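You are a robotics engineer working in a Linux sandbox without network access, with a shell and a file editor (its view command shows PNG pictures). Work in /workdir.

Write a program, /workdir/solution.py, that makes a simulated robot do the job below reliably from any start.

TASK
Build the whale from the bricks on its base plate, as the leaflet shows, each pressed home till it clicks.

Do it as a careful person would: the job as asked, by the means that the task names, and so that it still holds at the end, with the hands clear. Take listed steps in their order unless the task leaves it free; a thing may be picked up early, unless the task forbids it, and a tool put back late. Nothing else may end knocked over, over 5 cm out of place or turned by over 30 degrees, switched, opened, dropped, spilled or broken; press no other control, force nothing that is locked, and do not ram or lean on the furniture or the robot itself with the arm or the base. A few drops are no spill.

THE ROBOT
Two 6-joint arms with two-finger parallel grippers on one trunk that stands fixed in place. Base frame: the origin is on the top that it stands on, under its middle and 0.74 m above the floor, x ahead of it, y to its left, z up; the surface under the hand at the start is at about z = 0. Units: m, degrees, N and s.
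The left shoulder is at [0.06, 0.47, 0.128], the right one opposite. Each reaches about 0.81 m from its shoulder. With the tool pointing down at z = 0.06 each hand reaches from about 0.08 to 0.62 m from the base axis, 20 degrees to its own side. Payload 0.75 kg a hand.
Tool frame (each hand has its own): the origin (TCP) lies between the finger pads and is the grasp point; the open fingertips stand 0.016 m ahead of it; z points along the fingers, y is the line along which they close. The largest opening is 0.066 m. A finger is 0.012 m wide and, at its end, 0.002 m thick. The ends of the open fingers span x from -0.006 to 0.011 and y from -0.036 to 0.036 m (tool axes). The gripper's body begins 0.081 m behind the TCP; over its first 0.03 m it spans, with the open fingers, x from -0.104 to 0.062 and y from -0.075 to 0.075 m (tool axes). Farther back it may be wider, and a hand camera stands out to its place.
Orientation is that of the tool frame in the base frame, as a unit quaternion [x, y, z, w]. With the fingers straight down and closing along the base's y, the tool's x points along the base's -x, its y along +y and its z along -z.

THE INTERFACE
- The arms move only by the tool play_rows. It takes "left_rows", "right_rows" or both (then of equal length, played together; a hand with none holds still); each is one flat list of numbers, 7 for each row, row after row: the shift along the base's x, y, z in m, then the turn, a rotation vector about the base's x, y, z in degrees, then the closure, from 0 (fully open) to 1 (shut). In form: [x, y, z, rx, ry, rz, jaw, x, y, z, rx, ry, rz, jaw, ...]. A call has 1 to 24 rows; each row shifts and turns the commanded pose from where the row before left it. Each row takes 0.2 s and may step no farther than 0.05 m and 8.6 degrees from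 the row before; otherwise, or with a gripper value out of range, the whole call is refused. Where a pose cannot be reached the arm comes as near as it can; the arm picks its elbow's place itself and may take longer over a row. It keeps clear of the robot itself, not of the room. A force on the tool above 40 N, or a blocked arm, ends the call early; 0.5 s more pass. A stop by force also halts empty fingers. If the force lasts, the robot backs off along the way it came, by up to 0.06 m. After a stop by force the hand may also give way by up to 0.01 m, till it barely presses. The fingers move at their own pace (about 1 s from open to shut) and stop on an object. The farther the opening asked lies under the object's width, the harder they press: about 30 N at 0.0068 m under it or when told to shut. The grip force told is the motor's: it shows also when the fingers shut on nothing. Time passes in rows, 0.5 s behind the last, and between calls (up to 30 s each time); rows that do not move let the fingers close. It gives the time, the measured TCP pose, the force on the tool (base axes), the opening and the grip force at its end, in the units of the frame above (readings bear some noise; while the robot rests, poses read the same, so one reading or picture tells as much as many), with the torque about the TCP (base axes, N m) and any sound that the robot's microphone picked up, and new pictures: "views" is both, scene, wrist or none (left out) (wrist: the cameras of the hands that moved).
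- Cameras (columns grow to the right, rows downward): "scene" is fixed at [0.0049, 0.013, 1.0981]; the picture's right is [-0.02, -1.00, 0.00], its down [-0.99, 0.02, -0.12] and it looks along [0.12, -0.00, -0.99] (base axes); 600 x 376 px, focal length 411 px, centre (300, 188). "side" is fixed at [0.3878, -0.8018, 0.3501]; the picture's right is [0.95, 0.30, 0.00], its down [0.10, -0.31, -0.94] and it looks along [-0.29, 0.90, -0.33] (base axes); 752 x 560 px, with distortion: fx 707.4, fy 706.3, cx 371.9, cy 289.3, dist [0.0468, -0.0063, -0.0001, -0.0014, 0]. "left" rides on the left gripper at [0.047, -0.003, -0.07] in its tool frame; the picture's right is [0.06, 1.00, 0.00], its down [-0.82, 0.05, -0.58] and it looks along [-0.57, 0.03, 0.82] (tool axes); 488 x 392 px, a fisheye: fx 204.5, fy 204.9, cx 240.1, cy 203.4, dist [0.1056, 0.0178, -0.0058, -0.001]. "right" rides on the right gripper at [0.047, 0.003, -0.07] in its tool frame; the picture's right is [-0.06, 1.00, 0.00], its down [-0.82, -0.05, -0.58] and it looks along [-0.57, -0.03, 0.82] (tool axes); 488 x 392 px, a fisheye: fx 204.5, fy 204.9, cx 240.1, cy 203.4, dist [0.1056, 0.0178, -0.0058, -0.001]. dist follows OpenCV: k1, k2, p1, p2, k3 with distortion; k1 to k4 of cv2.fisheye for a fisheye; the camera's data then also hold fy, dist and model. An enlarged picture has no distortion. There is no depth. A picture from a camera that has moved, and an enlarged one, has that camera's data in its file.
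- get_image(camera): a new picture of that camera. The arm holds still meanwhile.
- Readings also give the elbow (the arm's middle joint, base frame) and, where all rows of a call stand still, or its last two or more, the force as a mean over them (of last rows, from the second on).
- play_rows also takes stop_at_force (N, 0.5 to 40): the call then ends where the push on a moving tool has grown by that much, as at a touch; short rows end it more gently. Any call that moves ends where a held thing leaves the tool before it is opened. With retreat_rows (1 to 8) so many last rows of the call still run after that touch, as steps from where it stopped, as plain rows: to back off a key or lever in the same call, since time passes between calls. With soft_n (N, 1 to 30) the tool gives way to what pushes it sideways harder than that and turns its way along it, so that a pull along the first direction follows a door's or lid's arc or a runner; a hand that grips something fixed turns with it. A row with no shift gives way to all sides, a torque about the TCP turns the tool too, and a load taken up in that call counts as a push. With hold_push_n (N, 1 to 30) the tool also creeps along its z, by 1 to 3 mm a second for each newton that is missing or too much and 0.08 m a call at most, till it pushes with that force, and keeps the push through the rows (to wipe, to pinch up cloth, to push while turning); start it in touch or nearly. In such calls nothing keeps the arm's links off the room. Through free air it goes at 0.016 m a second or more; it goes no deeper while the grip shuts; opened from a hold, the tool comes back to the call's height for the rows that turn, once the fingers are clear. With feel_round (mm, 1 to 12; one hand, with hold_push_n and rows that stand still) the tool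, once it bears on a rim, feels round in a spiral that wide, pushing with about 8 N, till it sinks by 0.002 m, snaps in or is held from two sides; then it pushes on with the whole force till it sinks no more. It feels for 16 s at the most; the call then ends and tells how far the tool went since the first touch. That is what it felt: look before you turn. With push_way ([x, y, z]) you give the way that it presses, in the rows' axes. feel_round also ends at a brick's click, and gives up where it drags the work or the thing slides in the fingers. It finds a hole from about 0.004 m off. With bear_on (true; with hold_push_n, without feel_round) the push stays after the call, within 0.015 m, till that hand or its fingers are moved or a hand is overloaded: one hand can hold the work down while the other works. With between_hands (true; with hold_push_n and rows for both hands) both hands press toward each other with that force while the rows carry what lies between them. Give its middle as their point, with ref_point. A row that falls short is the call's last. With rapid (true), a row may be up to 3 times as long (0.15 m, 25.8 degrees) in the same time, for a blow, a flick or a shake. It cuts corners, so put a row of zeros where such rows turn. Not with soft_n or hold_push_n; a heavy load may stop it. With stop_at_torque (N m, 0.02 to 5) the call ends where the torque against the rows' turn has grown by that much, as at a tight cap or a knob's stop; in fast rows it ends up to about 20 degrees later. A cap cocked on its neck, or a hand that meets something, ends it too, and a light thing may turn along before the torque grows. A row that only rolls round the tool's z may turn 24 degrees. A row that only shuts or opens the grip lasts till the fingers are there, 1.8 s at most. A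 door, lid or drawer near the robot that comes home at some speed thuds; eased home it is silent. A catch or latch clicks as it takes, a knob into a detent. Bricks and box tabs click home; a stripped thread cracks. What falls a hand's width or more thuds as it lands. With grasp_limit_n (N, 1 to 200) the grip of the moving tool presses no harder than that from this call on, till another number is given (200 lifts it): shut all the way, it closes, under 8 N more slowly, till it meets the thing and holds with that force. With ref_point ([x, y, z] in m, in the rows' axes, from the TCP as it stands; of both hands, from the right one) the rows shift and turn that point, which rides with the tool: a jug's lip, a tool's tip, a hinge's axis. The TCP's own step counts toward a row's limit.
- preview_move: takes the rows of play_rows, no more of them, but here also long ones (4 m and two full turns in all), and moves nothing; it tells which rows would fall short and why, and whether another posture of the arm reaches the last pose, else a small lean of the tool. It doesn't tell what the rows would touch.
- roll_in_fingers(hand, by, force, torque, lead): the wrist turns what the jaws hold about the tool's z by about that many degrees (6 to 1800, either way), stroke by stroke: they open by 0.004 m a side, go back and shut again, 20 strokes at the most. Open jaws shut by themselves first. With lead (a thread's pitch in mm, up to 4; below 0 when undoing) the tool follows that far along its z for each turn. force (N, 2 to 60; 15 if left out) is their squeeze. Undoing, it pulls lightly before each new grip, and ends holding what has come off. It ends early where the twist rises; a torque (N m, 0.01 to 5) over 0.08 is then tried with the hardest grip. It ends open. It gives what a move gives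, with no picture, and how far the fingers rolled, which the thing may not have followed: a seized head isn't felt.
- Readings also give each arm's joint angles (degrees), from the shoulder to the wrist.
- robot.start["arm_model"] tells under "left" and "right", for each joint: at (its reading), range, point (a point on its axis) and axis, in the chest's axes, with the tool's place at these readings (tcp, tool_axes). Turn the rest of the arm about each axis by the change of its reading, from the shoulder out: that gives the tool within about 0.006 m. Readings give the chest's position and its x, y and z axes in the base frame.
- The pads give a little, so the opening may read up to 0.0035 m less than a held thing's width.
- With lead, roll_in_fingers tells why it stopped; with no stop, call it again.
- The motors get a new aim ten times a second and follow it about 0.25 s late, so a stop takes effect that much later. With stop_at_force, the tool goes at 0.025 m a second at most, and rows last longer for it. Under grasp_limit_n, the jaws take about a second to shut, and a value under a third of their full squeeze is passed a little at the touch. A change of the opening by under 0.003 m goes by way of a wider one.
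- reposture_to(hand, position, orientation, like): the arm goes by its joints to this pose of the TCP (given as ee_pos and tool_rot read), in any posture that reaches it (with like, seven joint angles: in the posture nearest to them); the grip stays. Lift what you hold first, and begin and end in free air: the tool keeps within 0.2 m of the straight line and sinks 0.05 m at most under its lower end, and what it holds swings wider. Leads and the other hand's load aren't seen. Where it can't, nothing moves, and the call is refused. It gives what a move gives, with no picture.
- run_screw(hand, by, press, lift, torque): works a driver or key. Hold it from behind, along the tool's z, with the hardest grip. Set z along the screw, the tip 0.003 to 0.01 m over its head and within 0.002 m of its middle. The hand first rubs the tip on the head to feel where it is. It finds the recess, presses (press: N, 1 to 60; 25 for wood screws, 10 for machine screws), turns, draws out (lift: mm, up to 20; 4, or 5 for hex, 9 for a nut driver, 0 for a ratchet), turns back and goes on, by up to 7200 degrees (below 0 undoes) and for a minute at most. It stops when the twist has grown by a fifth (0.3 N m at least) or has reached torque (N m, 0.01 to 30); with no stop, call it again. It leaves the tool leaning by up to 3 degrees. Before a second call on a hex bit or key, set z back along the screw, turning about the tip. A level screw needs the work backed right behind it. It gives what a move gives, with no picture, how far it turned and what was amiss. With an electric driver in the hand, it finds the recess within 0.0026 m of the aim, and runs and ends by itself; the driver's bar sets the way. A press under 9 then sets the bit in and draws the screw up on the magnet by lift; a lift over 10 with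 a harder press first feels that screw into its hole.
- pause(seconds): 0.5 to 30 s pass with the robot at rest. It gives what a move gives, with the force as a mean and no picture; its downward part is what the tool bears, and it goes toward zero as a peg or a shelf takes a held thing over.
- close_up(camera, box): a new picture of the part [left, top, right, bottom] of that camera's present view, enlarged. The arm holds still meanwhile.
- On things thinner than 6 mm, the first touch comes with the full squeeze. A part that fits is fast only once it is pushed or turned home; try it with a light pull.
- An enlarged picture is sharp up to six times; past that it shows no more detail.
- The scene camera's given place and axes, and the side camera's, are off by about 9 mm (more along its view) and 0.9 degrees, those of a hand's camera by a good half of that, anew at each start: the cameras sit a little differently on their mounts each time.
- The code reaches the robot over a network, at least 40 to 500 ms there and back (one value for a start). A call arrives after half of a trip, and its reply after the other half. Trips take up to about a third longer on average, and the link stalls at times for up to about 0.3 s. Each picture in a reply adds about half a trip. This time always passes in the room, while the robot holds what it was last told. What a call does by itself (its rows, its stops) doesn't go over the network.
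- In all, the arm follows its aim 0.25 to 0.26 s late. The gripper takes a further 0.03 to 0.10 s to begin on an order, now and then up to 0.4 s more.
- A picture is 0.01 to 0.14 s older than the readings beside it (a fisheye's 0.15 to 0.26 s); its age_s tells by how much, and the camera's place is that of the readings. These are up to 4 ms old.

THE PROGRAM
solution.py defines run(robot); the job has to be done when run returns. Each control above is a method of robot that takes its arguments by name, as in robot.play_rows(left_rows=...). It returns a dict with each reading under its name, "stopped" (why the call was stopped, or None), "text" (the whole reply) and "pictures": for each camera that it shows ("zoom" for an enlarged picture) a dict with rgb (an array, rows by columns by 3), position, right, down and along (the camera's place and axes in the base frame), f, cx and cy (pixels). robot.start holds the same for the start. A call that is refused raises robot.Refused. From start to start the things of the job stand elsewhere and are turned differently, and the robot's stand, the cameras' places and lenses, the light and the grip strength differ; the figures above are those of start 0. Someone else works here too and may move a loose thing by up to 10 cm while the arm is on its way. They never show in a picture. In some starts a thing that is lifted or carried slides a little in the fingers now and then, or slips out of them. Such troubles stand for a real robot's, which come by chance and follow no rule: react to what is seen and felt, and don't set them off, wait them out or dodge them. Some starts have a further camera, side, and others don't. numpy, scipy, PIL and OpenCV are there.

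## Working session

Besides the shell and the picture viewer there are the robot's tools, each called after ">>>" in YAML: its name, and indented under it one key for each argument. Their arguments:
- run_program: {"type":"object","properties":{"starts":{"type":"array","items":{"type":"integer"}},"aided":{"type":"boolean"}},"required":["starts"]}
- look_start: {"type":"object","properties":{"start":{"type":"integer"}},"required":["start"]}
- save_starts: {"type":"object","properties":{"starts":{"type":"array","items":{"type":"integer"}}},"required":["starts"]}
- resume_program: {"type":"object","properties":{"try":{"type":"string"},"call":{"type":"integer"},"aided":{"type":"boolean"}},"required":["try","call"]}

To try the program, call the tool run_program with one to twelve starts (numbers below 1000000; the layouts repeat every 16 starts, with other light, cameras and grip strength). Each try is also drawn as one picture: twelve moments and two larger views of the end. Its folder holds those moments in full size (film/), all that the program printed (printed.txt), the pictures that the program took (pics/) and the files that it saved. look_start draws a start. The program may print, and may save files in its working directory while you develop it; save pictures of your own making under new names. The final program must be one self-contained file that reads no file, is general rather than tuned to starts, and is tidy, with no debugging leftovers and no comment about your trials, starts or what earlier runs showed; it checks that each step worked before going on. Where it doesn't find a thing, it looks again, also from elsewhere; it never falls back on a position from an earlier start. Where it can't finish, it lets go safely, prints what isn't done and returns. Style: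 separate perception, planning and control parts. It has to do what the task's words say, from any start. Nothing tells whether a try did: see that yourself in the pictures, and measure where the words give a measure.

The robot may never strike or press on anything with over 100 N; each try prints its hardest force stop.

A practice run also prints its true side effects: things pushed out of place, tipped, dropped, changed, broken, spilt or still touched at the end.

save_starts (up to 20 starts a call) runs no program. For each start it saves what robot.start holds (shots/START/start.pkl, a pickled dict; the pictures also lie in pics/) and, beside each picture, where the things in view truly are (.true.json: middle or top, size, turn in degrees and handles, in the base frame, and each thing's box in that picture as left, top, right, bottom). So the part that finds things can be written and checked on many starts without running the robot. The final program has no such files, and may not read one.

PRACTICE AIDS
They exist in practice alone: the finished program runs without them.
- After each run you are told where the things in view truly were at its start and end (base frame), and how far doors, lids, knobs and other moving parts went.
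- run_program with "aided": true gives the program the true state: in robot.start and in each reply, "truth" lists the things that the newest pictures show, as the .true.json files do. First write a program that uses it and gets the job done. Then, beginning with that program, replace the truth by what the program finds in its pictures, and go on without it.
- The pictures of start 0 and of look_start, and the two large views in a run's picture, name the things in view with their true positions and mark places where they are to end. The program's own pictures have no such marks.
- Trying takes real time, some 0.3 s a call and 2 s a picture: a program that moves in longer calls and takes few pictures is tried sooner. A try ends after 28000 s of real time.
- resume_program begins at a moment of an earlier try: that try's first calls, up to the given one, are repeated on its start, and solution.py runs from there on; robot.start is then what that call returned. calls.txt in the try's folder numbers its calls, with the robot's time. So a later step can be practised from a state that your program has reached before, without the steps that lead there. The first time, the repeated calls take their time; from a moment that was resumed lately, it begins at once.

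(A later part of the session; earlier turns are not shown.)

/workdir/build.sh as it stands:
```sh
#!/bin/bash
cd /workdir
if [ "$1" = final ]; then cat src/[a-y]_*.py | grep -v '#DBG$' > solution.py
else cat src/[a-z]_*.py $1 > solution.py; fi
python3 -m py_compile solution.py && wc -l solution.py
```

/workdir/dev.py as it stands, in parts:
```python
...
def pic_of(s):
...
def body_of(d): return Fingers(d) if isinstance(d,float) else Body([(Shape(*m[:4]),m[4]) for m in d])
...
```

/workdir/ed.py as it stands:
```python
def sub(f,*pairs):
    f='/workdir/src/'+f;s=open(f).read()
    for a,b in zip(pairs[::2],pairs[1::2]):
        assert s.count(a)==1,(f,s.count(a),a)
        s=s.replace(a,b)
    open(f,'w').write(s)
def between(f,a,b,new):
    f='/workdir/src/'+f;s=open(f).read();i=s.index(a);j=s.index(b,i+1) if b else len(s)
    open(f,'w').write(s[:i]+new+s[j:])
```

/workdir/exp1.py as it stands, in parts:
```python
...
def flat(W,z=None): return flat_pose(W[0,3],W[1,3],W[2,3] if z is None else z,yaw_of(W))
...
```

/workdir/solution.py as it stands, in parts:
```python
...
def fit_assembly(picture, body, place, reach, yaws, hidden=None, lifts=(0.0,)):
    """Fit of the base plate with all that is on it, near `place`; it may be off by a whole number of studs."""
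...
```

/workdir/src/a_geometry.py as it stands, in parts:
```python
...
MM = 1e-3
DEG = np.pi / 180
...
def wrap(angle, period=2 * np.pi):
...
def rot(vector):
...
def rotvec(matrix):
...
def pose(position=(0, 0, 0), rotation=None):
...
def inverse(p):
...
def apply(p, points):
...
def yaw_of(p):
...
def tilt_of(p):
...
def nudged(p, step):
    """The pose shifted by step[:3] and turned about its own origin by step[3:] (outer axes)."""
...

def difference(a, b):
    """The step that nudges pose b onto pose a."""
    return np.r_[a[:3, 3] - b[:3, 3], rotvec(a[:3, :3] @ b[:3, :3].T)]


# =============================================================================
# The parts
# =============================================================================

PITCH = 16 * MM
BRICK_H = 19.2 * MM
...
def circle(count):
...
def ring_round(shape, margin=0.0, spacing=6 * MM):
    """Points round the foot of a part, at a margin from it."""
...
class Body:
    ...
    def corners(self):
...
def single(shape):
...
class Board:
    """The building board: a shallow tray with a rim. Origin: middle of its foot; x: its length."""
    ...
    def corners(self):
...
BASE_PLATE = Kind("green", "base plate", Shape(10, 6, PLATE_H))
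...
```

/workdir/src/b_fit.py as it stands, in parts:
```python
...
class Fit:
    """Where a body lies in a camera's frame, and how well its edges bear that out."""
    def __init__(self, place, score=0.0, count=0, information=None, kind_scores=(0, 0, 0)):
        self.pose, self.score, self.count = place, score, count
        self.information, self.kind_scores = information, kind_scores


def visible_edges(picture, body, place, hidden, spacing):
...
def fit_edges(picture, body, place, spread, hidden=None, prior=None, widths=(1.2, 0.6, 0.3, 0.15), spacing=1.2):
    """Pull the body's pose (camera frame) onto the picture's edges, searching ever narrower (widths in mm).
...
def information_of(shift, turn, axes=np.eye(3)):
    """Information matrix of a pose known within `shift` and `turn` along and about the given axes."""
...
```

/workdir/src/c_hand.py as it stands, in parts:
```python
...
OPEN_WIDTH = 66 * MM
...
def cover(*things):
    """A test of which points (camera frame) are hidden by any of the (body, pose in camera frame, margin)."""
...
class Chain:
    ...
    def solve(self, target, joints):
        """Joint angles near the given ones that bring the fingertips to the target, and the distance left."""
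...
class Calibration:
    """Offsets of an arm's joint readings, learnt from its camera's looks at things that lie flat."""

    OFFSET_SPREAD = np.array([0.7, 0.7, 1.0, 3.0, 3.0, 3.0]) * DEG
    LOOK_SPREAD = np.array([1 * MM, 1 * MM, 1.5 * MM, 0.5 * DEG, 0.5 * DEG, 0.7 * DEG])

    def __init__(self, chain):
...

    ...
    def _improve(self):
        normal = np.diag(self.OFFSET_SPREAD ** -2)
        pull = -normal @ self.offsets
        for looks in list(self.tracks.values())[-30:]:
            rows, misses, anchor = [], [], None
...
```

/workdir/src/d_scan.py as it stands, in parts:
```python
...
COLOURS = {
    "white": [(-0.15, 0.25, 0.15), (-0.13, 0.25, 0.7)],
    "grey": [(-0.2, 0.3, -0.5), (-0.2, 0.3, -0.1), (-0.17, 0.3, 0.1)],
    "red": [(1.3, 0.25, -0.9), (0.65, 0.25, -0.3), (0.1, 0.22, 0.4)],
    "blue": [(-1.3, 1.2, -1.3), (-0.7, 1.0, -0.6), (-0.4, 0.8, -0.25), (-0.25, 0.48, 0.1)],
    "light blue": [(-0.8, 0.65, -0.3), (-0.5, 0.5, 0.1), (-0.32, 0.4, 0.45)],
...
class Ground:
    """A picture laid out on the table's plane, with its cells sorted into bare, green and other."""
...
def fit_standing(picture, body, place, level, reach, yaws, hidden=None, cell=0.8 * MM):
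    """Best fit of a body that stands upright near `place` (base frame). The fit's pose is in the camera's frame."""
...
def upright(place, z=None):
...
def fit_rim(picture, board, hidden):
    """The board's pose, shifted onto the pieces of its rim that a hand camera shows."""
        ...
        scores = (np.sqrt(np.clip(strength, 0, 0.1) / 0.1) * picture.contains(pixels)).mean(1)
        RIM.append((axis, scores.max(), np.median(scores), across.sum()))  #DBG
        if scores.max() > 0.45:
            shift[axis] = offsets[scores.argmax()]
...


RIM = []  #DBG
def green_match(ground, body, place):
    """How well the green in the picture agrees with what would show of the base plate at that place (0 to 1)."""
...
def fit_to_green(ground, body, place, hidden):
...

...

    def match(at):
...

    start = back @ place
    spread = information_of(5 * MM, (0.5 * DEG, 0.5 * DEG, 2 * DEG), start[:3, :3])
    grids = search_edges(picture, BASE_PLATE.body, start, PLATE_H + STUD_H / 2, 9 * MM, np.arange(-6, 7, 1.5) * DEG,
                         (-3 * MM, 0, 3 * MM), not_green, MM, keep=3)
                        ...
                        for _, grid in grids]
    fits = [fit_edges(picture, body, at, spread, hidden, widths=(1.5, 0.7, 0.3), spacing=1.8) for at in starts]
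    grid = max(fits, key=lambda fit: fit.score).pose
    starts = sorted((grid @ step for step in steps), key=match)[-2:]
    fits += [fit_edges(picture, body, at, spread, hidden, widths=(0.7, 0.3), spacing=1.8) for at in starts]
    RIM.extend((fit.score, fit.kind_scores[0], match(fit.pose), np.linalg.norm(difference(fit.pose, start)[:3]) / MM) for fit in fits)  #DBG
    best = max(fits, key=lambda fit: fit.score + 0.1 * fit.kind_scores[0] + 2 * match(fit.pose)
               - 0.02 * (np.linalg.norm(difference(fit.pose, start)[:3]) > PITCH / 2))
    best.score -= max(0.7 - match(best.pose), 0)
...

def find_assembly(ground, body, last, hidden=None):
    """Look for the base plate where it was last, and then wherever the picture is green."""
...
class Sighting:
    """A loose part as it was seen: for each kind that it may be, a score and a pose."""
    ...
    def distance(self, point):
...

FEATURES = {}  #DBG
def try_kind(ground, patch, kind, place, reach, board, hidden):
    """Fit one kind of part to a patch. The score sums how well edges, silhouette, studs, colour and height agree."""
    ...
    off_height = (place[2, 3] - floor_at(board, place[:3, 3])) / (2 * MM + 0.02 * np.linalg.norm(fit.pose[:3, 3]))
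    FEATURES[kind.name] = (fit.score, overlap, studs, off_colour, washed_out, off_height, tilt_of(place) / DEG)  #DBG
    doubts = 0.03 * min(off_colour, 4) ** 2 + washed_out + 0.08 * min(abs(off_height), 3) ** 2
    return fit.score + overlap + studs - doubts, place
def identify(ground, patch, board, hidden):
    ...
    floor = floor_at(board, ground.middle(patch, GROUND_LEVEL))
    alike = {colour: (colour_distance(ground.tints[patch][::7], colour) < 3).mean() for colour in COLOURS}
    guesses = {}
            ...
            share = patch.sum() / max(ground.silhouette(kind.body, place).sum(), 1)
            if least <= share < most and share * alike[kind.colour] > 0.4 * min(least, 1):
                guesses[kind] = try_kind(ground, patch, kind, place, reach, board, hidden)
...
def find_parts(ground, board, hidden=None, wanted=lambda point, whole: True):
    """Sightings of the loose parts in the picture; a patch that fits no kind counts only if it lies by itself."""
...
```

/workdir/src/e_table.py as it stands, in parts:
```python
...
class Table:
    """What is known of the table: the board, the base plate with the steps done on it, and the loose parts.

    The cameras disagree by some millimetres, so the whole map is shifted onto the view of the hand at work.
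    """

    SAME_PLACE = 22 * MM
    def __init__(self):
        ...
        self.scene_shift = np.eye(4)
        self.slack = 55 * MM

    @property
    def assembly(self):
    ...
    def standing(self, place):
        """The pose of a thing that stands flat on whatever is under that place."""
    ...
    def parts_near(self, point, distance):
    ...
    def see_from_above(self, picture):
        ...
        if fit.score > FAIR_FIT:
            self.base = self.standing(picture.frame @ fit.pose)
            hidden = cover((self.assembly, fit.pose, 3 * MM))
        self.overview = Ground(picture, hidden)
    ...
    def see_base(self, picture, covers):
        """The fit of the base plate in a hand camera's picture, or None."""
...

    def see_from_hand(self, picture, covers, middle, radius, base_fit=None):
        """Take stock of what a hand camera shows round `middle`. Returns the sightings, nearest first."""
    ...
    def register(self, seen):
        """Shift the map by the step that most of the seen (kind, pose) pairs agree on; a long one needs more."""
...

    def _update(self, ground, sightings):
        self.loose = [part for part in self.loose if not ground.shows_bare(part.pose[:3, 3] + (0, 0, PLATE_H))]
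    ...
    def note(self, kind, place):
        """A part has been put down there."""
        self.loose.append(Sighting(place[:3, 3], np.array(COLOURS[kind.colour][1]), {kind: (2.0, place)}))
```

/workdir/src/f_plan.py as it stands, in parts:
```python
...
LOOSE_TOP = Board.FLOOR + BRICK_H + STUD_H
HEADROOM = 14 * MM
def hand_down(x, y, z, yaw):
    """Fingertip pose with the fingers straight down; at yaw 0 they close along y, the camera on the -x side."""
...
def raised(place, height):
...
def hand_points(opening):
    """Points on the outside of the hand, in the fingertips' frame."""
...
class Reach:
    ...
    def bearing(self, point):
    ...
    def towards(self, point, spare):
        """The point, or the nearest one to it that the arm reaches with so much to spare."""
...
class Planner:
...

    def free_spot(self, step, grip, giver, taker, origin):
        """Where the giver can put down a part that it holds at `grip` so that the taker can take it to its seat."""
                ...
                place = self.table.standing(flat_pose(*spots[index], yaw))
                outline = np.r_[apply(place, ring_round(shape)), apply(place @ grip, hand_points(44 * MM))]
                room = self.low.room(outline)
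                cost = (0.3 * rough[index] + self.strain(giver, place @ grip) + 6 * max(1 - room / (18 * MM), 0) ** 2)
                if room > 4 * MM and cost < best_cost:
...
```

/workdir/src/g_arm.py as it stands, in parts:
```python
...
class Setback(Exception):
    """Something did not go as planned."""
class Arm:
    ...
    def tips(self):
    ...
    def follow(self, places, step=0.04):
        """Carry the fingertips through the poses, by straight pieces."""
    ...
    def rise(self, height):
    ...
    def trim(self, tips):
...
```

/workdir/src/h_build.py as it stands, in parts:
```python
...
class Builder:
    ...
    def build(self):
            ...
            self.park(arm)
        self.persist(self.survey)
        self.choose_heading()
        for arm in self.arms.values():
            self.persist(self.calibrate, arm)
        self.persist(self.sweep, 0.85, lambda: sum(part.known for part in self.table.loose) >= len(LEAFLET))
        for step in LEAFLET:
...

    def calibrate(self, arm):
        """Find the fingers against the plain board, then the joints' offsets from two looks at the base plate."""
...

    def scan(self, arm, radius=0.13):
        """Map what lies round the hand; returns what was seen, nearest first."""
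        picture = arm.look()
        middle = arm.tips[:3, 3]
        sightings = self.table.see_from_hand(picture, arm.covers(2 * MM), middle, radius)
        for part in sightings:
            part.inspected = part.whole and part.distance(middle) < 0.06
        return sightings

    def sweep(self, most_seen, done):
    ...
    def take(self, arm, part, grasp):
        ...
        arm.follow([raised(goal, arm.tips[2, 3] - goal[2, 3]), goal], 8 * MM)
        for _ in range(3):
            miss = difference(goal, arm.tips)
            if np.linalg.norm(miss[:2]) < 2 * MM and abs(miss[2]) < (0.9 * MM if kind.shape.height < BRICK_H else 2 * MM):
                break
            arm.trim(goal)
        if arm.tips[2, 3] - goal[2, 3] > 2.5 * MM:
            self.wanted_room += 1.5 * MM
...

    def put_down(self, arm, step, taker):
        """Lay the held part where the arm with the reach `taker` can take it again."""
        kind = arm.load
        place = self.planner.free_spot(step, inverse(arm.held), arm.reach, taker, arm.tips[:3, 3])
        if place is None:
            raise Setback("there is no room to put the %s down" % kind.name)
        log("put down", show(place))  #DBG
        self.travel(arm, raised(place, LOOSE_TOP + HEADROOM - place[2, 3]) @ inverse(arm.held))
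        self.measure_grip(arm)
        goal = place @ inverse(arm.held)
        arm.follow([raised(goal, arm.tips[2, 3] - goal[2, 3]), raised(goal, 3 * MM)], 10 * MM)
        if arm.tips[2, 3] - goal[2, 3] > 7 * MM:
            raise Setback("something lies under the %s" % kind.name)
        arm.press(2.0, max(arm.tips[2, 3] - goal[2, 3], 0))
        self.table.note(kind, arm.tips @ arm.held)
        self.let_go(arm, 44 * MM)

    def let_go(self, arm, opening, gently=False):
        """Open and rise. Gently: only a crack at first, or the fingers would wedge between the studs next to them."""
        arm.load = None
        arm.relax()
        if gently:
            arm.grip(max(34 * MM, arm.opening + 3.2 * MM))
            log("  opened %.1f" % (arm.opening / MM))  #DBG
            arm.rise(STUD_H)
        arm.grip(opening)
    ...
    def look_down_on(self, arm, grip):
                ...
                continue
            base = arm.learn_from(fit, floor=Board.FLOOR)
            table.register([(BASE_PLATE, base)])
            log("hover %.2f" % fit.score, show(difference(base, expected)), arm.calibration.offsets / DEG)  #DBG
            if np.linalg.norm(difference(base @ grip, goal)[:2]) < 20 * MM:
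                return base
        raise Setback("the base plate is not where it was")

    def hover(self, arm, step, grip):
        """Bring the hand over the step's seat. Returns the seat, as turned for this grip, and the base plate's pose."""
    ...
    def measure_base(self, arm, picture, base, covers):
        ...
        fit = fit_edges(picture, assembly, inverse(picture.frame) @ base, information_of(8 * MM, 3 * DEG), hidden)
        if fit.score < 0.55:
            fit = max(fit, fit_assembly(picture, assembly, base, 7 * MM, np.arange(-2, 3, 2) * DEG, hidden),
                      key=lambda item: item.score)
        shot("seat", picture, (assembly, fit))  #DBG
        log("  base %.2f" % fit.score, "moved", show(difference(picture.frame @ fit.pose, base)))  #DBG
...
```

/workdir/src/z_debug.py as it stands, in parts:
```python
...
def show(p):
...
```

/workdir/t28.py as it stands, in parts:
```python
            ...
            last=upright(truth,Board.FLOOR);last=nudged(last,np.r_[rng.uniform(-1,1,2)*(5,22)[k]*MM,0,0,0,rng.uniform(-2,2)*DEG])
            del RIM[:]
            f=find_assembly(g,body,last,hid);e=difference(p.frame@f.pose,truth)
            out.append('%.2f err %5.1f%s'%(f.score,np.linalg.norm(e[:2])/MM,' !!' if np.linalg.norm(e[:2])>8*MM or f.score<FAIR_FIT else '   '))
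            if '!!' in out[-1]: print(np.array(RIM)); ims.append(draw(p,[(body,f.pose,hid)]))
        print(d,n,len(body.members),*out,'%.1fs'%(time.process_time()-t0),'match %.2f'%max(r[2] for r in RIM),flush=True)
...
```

```bash
cd /workdir && python3 - <<'E'
from ed import *
sub('c_hand.py','''        pull = -normal @ self.offsets
''','''        pull = -normal @ (self.offsets * (0, 1, 1, 1, 1, 1))
''','''    """Offsets of an arm's joint readings, learnt from its camera's looks at things that lie flat."""
''','''    """Offsets of an arm's joint readings, learnt from its camera's looks at things that lie flat.

    Such looks tell nothing of the first joint, which turns the whole arm; its offset is left as it is set.
    """
''')
sub('b_fit.py','''        self.information, self.kind_scores = information, kind_scores
''','''        self.information, self.kind_scores = information, kind_scores
        self.rivalled = False
''')
between('d_scan.py','    RIM.extend(','def find_assembly','''    merits = np.array([fit.score + 0.1 * fit.kind_scores[0] + 2 * match(fit.pose) - 0.03 * apart(fit.pose, start)
                       for fit in fits])
    best = fits[merits.argmax()]
    best.rivalled = any(apart(fit.pose, best.pose) and merit > merits.max() - 0.08 for fit, merit in zip(fits, merits))
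    best.score -= max(0.7 - match(best.pose), 0)
    return best


''')
sub('d_scan.py','''    start = back @ place
    spread''','''    def apart(one, other):
        return np.linalg.norm(difference(one, other)[:3]) > PITCH / 2

    start = back @ place
    spread''',
'''        RIM.append((axis, scores.max(), np.median(scores), across.sum()))  #DBG
''','','RIM = []  #DBG\n','','FEATURES = {}  #DBG\n','',
'''    FEATURES[kind.name] = (fit.score, overlap, studs, off_colour, washed_out, off_height, tilt_of(place) / DEG)  #DBG
''','')

sub('e_table.py','''    """What is known of the table: the board, the base plate with the steps done on it, and the loose parts.

    The cameras disagree by some millimetres, so the whole map is shifted onto the view of the hand at work.
    """
''','''    """What is known of the table: the board, the base plate with the steps done on it, and the loose parts."""
''','''        self.slack = 55 * MM
''','','''            self.base = self.standing(picture.frame @ fit.pose)
''','''            if self.base is None or not alike(picture.frame @ fit.pose, self.base, 10 * MM):
                self.base = self.standing(picture.frame @ fit.pose)
''')
between('e_table.py','    def see_from_hand','    def _update','''    def see_from_hand(self, picture, covers, middle, radius):
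        """Take stock of what a hand camera shows round `middle`. Returns the sightings, nearest first."""
        hidden = cover(*covers, (self.assembly, inverse(picture.frame) @ self.base, 4 * MM))
        ground = Ground(picture, hidden, [middle[:2] - radius - 0.06, middle[:2] + radius + 0.06])
        log("rim", show(difference(fit_rim(picture, self.board, hidden), self.board)))  #DBG
        self.board = fit_rim(picture, self.board, hidden)

        def wanted(point, whole):
            away = np.linalg.norm((point - middle)[:2])
            return away < (radius if whole or not self.parts_near(point, 45 * MM) else 45 * MM)

        sightings = find_parts(ground, self.board, hidden, wanted)
        sightings.sort(key=lambda part: part.distance(middle))
        self._update(ground, sightings)
        shot("scan", picture, *[(p.kind.body, Fit(inverse(picture.frame) @ p.pose, p.score)) for p in sightings if p.kind], covers=[(_desc(b), p, m) for b, p, m in covers], base=self.base, board=self.board, built=len(self.built), middle=middle, radius=radius)  #DBG
        log("scan", sightings)  #DBG
        return sightings

    def correct_overview(self, error):
        """The overhead camera sits a little off its given place: shift all that it has shown and will show."""
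        shift = pose(np.r_[error[:2], 0])
        self.board, self.scene_shift = shift @ self.board, shift @ self.scene_shift
        for part in self.loose:
            part.pose = shift @ part.pose

''')
sub('a_geometry.py','''def difference(a, b):
    """The step that nudges pose b onto pose a."""
    return np.r_[a[:3, 3] - b[:3, 3], rotvec(a[:3, :3] @ b[:3, :3].T)]
''','''def difference(a, b):
    """The step that nudges pose b onto pose a."""
    return np.r_[a[:3, 3] - b[:3, 3], rotvec(a[:3, :3] @ b[:3, :3].T)]


def alike(a, b, distance, turn=3 * DEG):
    """Whether two poses agree in their place on the table and in their heading."""
    step = difference(a, b)
    return np.linalg.norm(step[:2]) < distance and abs(step[5]) < turn
''')
sub('d_scan.py','''    alike = {colour''','''    coloured = {colour''','share * alike[kind.colour]','share * coloured[kind.colour]')

sub('h_build.py','''        self.persist(self.survey)
        self.choose_heading()
        for arm in self.arms.values():
            self.persist(self.calibrate, arm)
''','''        self.persist(self.get_bearings)
''')
between('h_build.py','    def calibrate(self, arm):','    def scan(self','''    def get_bearings(self):
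        """Map the table and calibrate the arms, so that all three cameras see the base plate at one place."""
        table, arms, places = self.table, list(self.arms.values()), []
        table.base = None
        self.survey()
        self.choose_heading()
        from_above = table.base
        for arm in arms:
            self.find_fingers(arm)
            track = object()
            for turn in (-25 * DEG, 25 * DEG):
                self.view_base(arm, turn, track)
            places.append(table.base)
        if not (alike(*places, 45 * MM, 5 * DEG) and alike(table.base, from_above, 60 * MM, 5 * DEG)):
            raise Setback("the base plate has moved")
        swings = np.array([np.cross((0, 0, 1), table.base[:3, 3] - arm.reach.shoulder) for arm in arms])
        turns = np.linalg.solve(swings[:, :2].T * (1, -1), difference(places[1], places[0])[:2])
        for arm, turn in zip(arms, turns):
            arm.calibration.offsets[0] += turn * arm.chain.axes[0, 2]
        table.base = nudged(table.base, turns[1] * np.r_[swings[1], 0, 0, 1])
        table.correct_overview(difference(table.base, from_above))
        log("bearings", turns / DEG, show(difference(places[1], places[0])), show(difference(table.base, from_above)))  #DBG

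    def find_fingers(self, arm):
        """Measure where the hand's camera sits, by a look at the fingers against the plain board."""
        side, best = np.sign(arm.reach.shoulder[1]), 0.0
        for along, turn in ((0.3, 0), (0.2, 15), (0.26, -15)):
            self.travel(arm, hand_down(*apply(self.table.board, (-side * along, -0.02, 0.1)), (turn - side * 90) * DEG))
            mount, score = arm.find_own_fingers()
            if score > best:
                arm.mount, best = mount, score
            if best > 0.9:
                break
        if best < 0.6:
            raise Setback("the %s camera does not show its fingers" % arm.side)
        arm.set_opening(OPEN_WIDTH)

    def view_base(self, arm, turn=0.0, track=None):
        """Find the base plate from a height at which the hand's camera shows all of it."""
        table = self.table
        yaw = arm.reach.bearing(table.base[:3, 3]) + turn
        height = max(0.1, apply(table.base, table.assembly.corners())[:, 2].max() + 0.05)
        at = np.r_[table.base[:2, 3] - 0.02 * np.array([np.cos(yaw), np.sin(yaw)]), height]
        self.travel(arm, hand_down(*arm.reach.towards(at, 40 * MM), yaw))
        fit = table.see_base(arm.look(surroundings(table.base, BASE_PLATE.shape, 60 * MM)), arm.covers(2 * MM))
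        if fit is None:
            raise Setback("the base plate is not where it was")
        table.base = table.standing(arm.learn_from(fit, track, Board.FLOOR))
        log("calib %.2f" % fit.score, fit.rivalled, show(table.base), arm.calibration.offsets / DEG)  #DBG

''')
sub('h_build.py','''    def scan(self, arm, radius=0.13):
        """Map what lies round the hand; returns what was seen, nearest first."""
        picture = arm.look()
        middle = arm.tips[:3, 3]
        sightings = self.table.see_from_hand(picture, arm.covers(2 * MM), middle, radius)
        for part in sightings:
            part.inspected = part.whole and part.distance(middle) < 0.06
        return sightings
''','''    def scan(self, arm, radius=0.13):
        """Map what lies round the hand."""
        picture = arm.look()
        if arm.load is not None:
            self.measure_grip(arm, picture)
        middle = arm.tips[:3, 3]
        for part in self.table.see_from_hand(picture, arm.covers(2 * MM), middle, radius):
            part.inspected = part.whole and part.distance(middle) < 0.06
''',
'''        for _ in range(3):
            miss = difference(goal, arm.tips)
            if np.linalg.norm(miss[:2]) < 2 * MM and abs(miss[2]) < (0.9 * MM if kind.shape.height < BRICK_H else 2 * MM):
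                break
            arm.trim(goal)
''','''        slack = 0.9 * MM if kind.shape.height < BRICK_H else 2 * MM
        for blocked in (6 * MM, 2.5 * MM, 2.5 * MM):
            miss = difference(arm.tips, goal)
            if miss[2] > blocked or (np.linalg.norm(miss[:2]) < 2 * MM and abs(miss[2]) < slack):
                break
            arm.trim(goal)
''',
'''            base = arm.learn_from(fit, floor=Board.FLOOR)
            table.register([(BASE_PLATE, base)])
            log("hover %.2f" % fit.score, show(difference(base, expected)), arm.calibration.offsets / DEG)  #DBG
            if np.linalg.norm(difference(base @ grip, goal)[:2]) < 20 * MM:
                return base
''','''            base = arm.learn_from(fit, floor=Board.FLOOR)
            table.base = table.standing(base)
            log("hover %.2f" % fit.score, fit.rivalled, show(difference(base, expected)), arm.calibration.offsets / DEG)  #DBG
            if fit.rivalled and not alike(base, expected, 7 * MM):
                self.view_base(arm)
            elif alike(base @ grip, goal, 20 * MM, 10 * DEG):
                return base
''',
'''        if fit.score < 0.55:
            fit = max(fit, fit_assembly(picture, assembly, base, 7 * MM, np.arange(-2, 3, 2) * DEG, hidden),
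                      key=lambda item: item.score)
''','''        if fit.score < 0.5:
            level = assembly.corners()[:, 2].mean()
            fit = max(fit, fit_standing(picture, assembly, base, level, 7 * MM, np.arange(-2, 3, 2) * DEG, hidden),
                      key=lambda item: item.score)
''')
between('h_build.py','    def put_down(','    def let_go','''    def put_down(self, arm, step, taker):
        """Lay the held part where the arm with the reach `taker` can take it again."""
        kind, table = arm.load, self.table
        for _ in range(4):
            place = self.planner.free_spot(step, inverse(arm.held), arm.reach, taker, arm.tips[:3, 3])
            if place is None:
                break
            log("put down", show(place))  #DBG
            self.travel(arm, raised(place, LOOSE_TOP + HEADROOM - place[2, 3]) @ inverse(arm.held))
            self.scan(arm)
            if self.planner.room_for(kind.shape, place, inverse(arm.held)) < 3 * MM:
                continue
            goal = place @ inverse(arm.held)
            arm.follow([raised(goal, arm.tips[2, 3] - goal[2, 3]), raised(goal, 3 * MM)], 10 * MM)
            if arm.tips[2, 3] - goal[2, 3] < 8 * MM:
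                arm.press(2.0, max(arm.tips[2, 3] - goal[2, 3], 0))
            if arm.tips[2, 3] - goal[2, 3] < 3.5 * MM:
                table.note(kind, arm.tips @ arm.held)
                return self.let_go(arm, 44 * MM)
            table.note(None, place)
            arm.relax()
            arm.rise(25 * MM)
        raise Setback("there is no room to put the %s down" % kind.name)

''')
sub('e_table.py','''        """A part has been put down there."""
        self.loose.append(Sighting(place[:3, 3], np.array(COLOURS[kind.colour][1]), {kind: (2.0, place)}))
''','''        """A part of that kind has been put down there; with no kind, something unknown has been felt there."""
        self.loose.append(Sighting(place[:3, 3], np.zeros(3), {} if kind is None else {kind: (2.0, place)}))
''')
sub('f_plan.py','''                outline = np.r_[apply(place, ring_round(shape)), apply(place @ grip, hand_points(44 * MM))]
                room = self.low.room(outline)
''','''                room = self.room_for(shape, place, grip)
''','''    def free_spot(''','''    def room_for(self, shape, place, grip):
        """The clearance round a part that is put down there, and round the fingers that let go of it."""
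        return self.low.room(np.r_[apply(place, ring_round(shape)), apply(place @ grip, hand_points(44 * MM))])

    def free_spot(''')
E
sed -i 's/del RIM\[:\]//; s/print(np.array(RIM)); //; s/,.match %.2f.%max(r\[2\] for r in RIM)//; s/out.append(.%.2f err %5.1f%s.%(f.score,/out.append("%d %.2f err %5.1f%s"%(f.rivalled,f.score,/' t28.py
export OMP_NUM_THREADS=1; (python3 t28.py 020_start34 021_start34 > v/o1.txt 2>&1 &  python3 t28.py 020_start40 021_start46 > v/o2.txt 2>&1; wait); cat v/o1.txt v/o2.txt; cat t22.py
```

```text
020_start34 10 1 0 0.62 err   0.9    0 0.62 err   0.9    2.4s
020_start34 17 2 0 0.67 err   2.9    0 0.67 err   2.9    2.4s
020_start34 25 3 0 0.55 err   1.6    0 0.54 err   1.7    2.7s
021_start34 12 1 0 0.67 err   0.8    0 0.66 err   0.8    2.3s
021_start34 13 1 0 0.52 err   0.4    1 0.52 err   0.4    2.0s
021_start34 14 1 0 0.65 err   1.3    0 0.64 err   1.3    2.2s
021_start34 15 1 0 0.53 err   2.2    0 0.53 err   2.2    2.2s
021_start34 21 1 0 0.63 err   0.9    0 0.63 err   0.9    2.2s
021_start34 29 2 0 0.66 err   0.3    0 0.66 err   0.3    2.3s
021_start34 36 3 0 0.54 err   1.1    0 0.54 err   1.1    2.5s
021_start34 44 4 0 0.58 err   0.4    0 0.58 err   0.4    2.5s
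021_start34 46 4 0 0.59 err   0.3    0 0.59 err   0.3    2.7s
020_start40 10 1 0 0.57 err   1.2    0 0.57 err   1.2    2.6s
020_start40 17 2 0 0.64 err   1.2    0 0.64 err   1.2    2.5s
020_start40 24 3 0 0.63 err   0.3    0 0.63 err   0.3    2.8s
021_start46 16 1 1 0.71 err   0.5    1 0.70 err  16.1 !! 2.2s
021_start46 28 2 0 0.60 err   0.1    0 0.60 err   0.1    2.4s
021_start46 44 3 0 0.64 err   1.1    0 0.64 err   1.1    2.8s
021_start46 55 4 0 0.55 err   0.4    0 0.55 err   0.4    2.7s
021_start46 63 5 0 0.62 err   0.6    0 0.62 err   0.6    3.1s
021_start46 70 6 0 0.58 err   0.2    0 0.59 err   0.2    3.3s
021_start46 72 6 0 0.61 err   0.3    0 0.61 err   0.3    3.3s
021_start46 79 6 0 0.60 err   1.3    0 0.61 err   1.3    3.5s
021_start46 92 7 0 0.59 err   1.1    0 0.59 err   1.1    3.5s
from t15 import *
from multiprocessing import Pool
def one(c):
    k,n,s=c;p=pic_of(s);tb=Table();t0=time.time();tb.see_from_above(p);T=TR[k%16];o='%d (%.0fs):'%(k,time.time()-t0)
    near=lambda x:min(T,key=lambda t:x.distance(t[1][:3,3]))
    sh=np.median([(near(x)[1]-x.pose)[:3,3] for x in tb.loose],0)*(1,1,0)
    seen=set()
    for x in tb.loose:
        x.pose=pose(sh)@x.pose;t=near(x);d=x.distance(t[1][:3,3])
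        if d>.02: o+='\n   FALSE %s'%x;continue
        seen.add(id(t))
        if not x.known or x.kind.name!=t[0]: o+='\n   %s as %s doubt %.2f'%(t[0],x,x.doubt(KIND[t[0]]))
    for t in T:
        if id(t) not in seen: o+='\n   missed %s %s'%(t[0],show(t[1]))
    return o
if __name__=='__main__':
    with Pool(2) as P: print('\n'.join(P.map(one,list(cases(tag='scene')))))
```

```bash
cd /workdir && cat > t30.py <<'E'
from t15 import *
from multiprocessing import Pool
def one(c):
    k,n,s=c;p=pic_of(s);t0=time.process_time();it=s['items'][0]
    if s['tag']=='scene': f=find_assembly(Ground(p),single(BASE_PLATE.shape),None)
    else:
        hid=cover(*[(body_of(b),T,m) for b,T,m in s['extra']['covers']]) if 'covers' in s['extra'] else None
        last=nudged(upright(p.frame@it[2],Board.FLOOR),np.array([.03,-.025,0,0,0,.02]))
        f=find_assembly(Ground(p,hid),single(BASE_PLATE.shape),last,hid)
    e=difference(f.pose,it[2])
    return '%d:%d %s %.2f(%.2f) r%d e%.1f %.0fs'%(k,n,s['tag'][0],f.score,it[3],f.rivalled,np.linalg.norm(e[:3])/MM,time.process_time()-t0)
if __name__=='__main__':
    with Pool(2) as P: print(' | '.join(P.map(one,list(cases(tag='scene'))+list(cases(tag='base')))))
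E
OMP_NUM_THREADS=1 python3 t30.py
```

```text
32:0 s 0.61(0.71) r0 e0.7 3s | 33:0 s 0.55(0.52) r0 e7.7 5s | 34:0 s 0.65(0.75) r0 e1.3 3s | 35:0 s 0.64(0.69) r0 e1.0 3s | 38:0 s 0.69(0.78) r0 e0.1 3s | 39:0 s 0.53(0.60) r0 e0.1 3s | 40:0 s 0.65(0.74) r0 e0.0 3s | 41:0 s 0.61(0.52) r0 e0.6 4s | 43:0 s 0.75(0.79) r0 e0.2 4s | 44:0 s 0.54(0.66) r0 e0.7 3s | 46:0 s 0.69(0.74) r0 e0.5 3s | 47:0 s 0.72(0.80) r0 e0.1 4s | 32:2 b 0.52(0.67) r0 e0.0 2s | 32:3 b 0.56(0.64) r0 e0.0 2s | 33:2 b 0.50(0.59) r0 e0.1 2s | 33:3 b 0.48(0.47) r0 e0.1 1s | 33:11 b 0.62(0.73) r0 e0.0 2s | 33:12 b 0.53(0.69) r0 e0.0 1s | 34:2 b 0.63(0.75) r0 e0.0 1s | 34:3 b 0.62(0.69) r0 e0.0 2s | 34:12 b 0.54(0.59) r0 e0.0 1s | 34:13 b 0.55(0.59) r0 e0.0 2s | 35:2 b 0.57(0.67) r0 e0.0 2s | 35:3 b 0.54(0.62) r0 e0.1 2s | 35:12 b 0.61(0.68) r0 e0.1 2s | 35:13 b 0.57(0.63) r0 e0.0 2s | 38:2 b 0.63(0.70) r0 e0.0 2s | 38:3 b 0.61(0.61) r0 e0.0 2s | 38:13 b 0.65(0.71) r0 e0.0 1s | 38:14 b 0.61(0.71) r0 e0.0 1s | 39:2 b 0.59(0.72) r0 e0.0 2s | 39:3 b 0.63(0.73) r0 e0.0 2s | 39:12 b 0.62(0.61) r0 e0.0 2s | 39:13 b 0.64(0.73) r0 e0.0 2s | 40:2 b 0.59(0.70) r0 e0.0 2s | 40:3 b 0.61(0.66) r0 e0.0 1s | 40:11 b 0.58(0.68) r0 e0.1 2s | 40:12 b 0.53(0.68) r0 e0.0 2s | 41:2 b 0.58(0.60) r0 e0.0 2s | 41:3 b 0.64(0.74) r0 e0.0 2s | 41:11 b 0.56(0.59) r0 e0.1 1s | 41:12 b 0.55(0.62) r0 e0.1 2s | 43:2 b 0.38(0.70) r0 e2.8 4s | 43:3 b 0.59(0.60) r0 e0.1 1s | 43:12 b 0.68(0.73) r0 e0.0 1s | 43:13 b 0.65(0.72) r0 e0.0 2s | 44:2 b 0.63(0.73) r0 e0.0 2s | 44:3 b 0.66(0.75) r0 e0.0 2s | 44:13 b 0.67(0.73) r0 e0.0 2s | 44:14 b 0.62(0.72) r0 e0.0 2s | 46:2 b 0.57(0.65) r0 e0.1 1s | 46:3 b 0.57(0.59) r0 e0.0 2s | 46:12 b 0.65(0.76) r0 e0.0 2s | 46:13 b 0.61(0.72) r0 e0.0 2s | 47:2 b 0.61(0.72) r0 e0.0 1s | 47:3 b 0.63(0.70) r0 e0.0 2s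 | 47:10 b 0.50(0.49) r0 e0.1 1s | 47:11 b 0.53(0.61) r0 e0.1 2s
```

```bash
cd /workdir && cat > t31.py <<'E'
from t15 import *
from multiprocessing import Pool
def one(c):
    k,n,s=c;p=pic_of(s);it=s['items'][0];rng=np.random.default_rng(n+k);o=''
    hid=cover(*[(body_of(b),T,m) for b,T,m in s['extra']['covers']]);g=Ground(p,hid)
    true=p.frame@it[2]
    for j in range(3):
        last=nudged(upright(true,Board.FLOOR),np.r_[rng.uniform(-.03,.03,2),0,0,0,rng.uniform(-.03,.03)])
        f=find_assembly(g,single(BASE_PLATE.shape),last,hid);e=np.linalg.norm(difference(f.pose,it[2])[:3])/MM
        if e>.5: o+=' %.2f e%.1f'%(f.score,e)
    return '%d:%d t%.1f z%.0f y%.0f%s'%(k,n,tilt_of(true)/DEG,true[2,3]/MM-8,wrap(yaw_of(true)-yaw_of(s['extra']['base']),np.pi)/DEG,o)
if __name__=='__main__':
    with Pool(2) as P: print(' | '.join(P.map(one,list(cases(tag='base'))[::2])))
E
OMP_NUM_THREADS=1 python3 t31.py
```

```text
32:2 t4.1 z5 y1 | 33:2 t1.0 z-0 y1 | 33:11 t2.1 z1 y2 | 34:2 t3.4 z-4 y-0 | 34:12 t0.9 z2 y-0 | 35:2 t0.2 z2 y1 | 35:12 t1.7 z-2 y-0 | 38:2 t1.3 z3 y1 | 38:13 t2.4 z1 y0 | 39:2 t3.0 z0 y-4 | 39:12 t0.5 z0 y2 | 40:2 t0.9 z-0 y1 | 40:11 t0.6 z-2 y-5 | 41:2 t3.3 z-2 y-2 | 41:11 t2.8 z-2 y-0 | 43:2 t5.4 z7 y-0 0.38 e2.9 0.38 e2.9 0.38 e2.8 | 43:12 t2.0 z-0 y-2 | 44:2 t0.7 z-0 y-2 | 44:13 t2.3 z2 y-1 | 46:2 t3.0 z2 y2 | 46:12 t2.3 z1 y-6 | 47:2 t0.3 z0 y-5 | 47:10 t2.3 z-0 y-0
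```

```bash
cd /workdir && python3 - <<'E'
from ed import *
sub('d_scan.py','''    spread = information_of(5 * MM, (0.5 * DEG, 0.5 * DEG, 2 * DEG), start[:3, :3])
''','''    spread = information_of(5 * MM, np.array([1, 1, 2] if ground.close else [0.3, 0.3, 2]) * DEG, start[:3, :3])
''','''    fits = [fit_edges(picture, body, at, spread, hidden, widths=(1.5, 0.7, 0.3), spacing=1.8) for at in starts]
    grid = max(fits, key=lambda fit: fit.score).pose
''','''    fits = [fit_edges(picture, body, at, spread, hidden, widths=(1.5, 0.7, 0.3), spacing=1.8) for at in starts]
    grid = max(fits, key=lambda fit: fit.score).pose
    if ground.close and max(fit.score for fit in fits) < 0.55:
        tilted = [grid @ pose(rotation=rot(4 * DEG * axis)) for axis in circle(6)[0]]
        fits += [fit_edges(picture, body, at, spread, hidden, widths=(1.5, 0.7, 0.3), spacing=1.8) for at in tilted]
        grid = max(fits, key=lambda fit: fit.score).pose
''')
E
sed -i 's/)\[::2\])/))/' t31.py; OMP_NUM_THREADS=1 python3 t31.py | tr '|' '\n' | grep ' e'
```

```text
(no output)
```

```bash
cd /workdir && cat > ov.py <<'E'
STATE["until"]=1500; STATE["most"]=5
E
./build.sh ov.py
```

```text
2191 solution.py
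```

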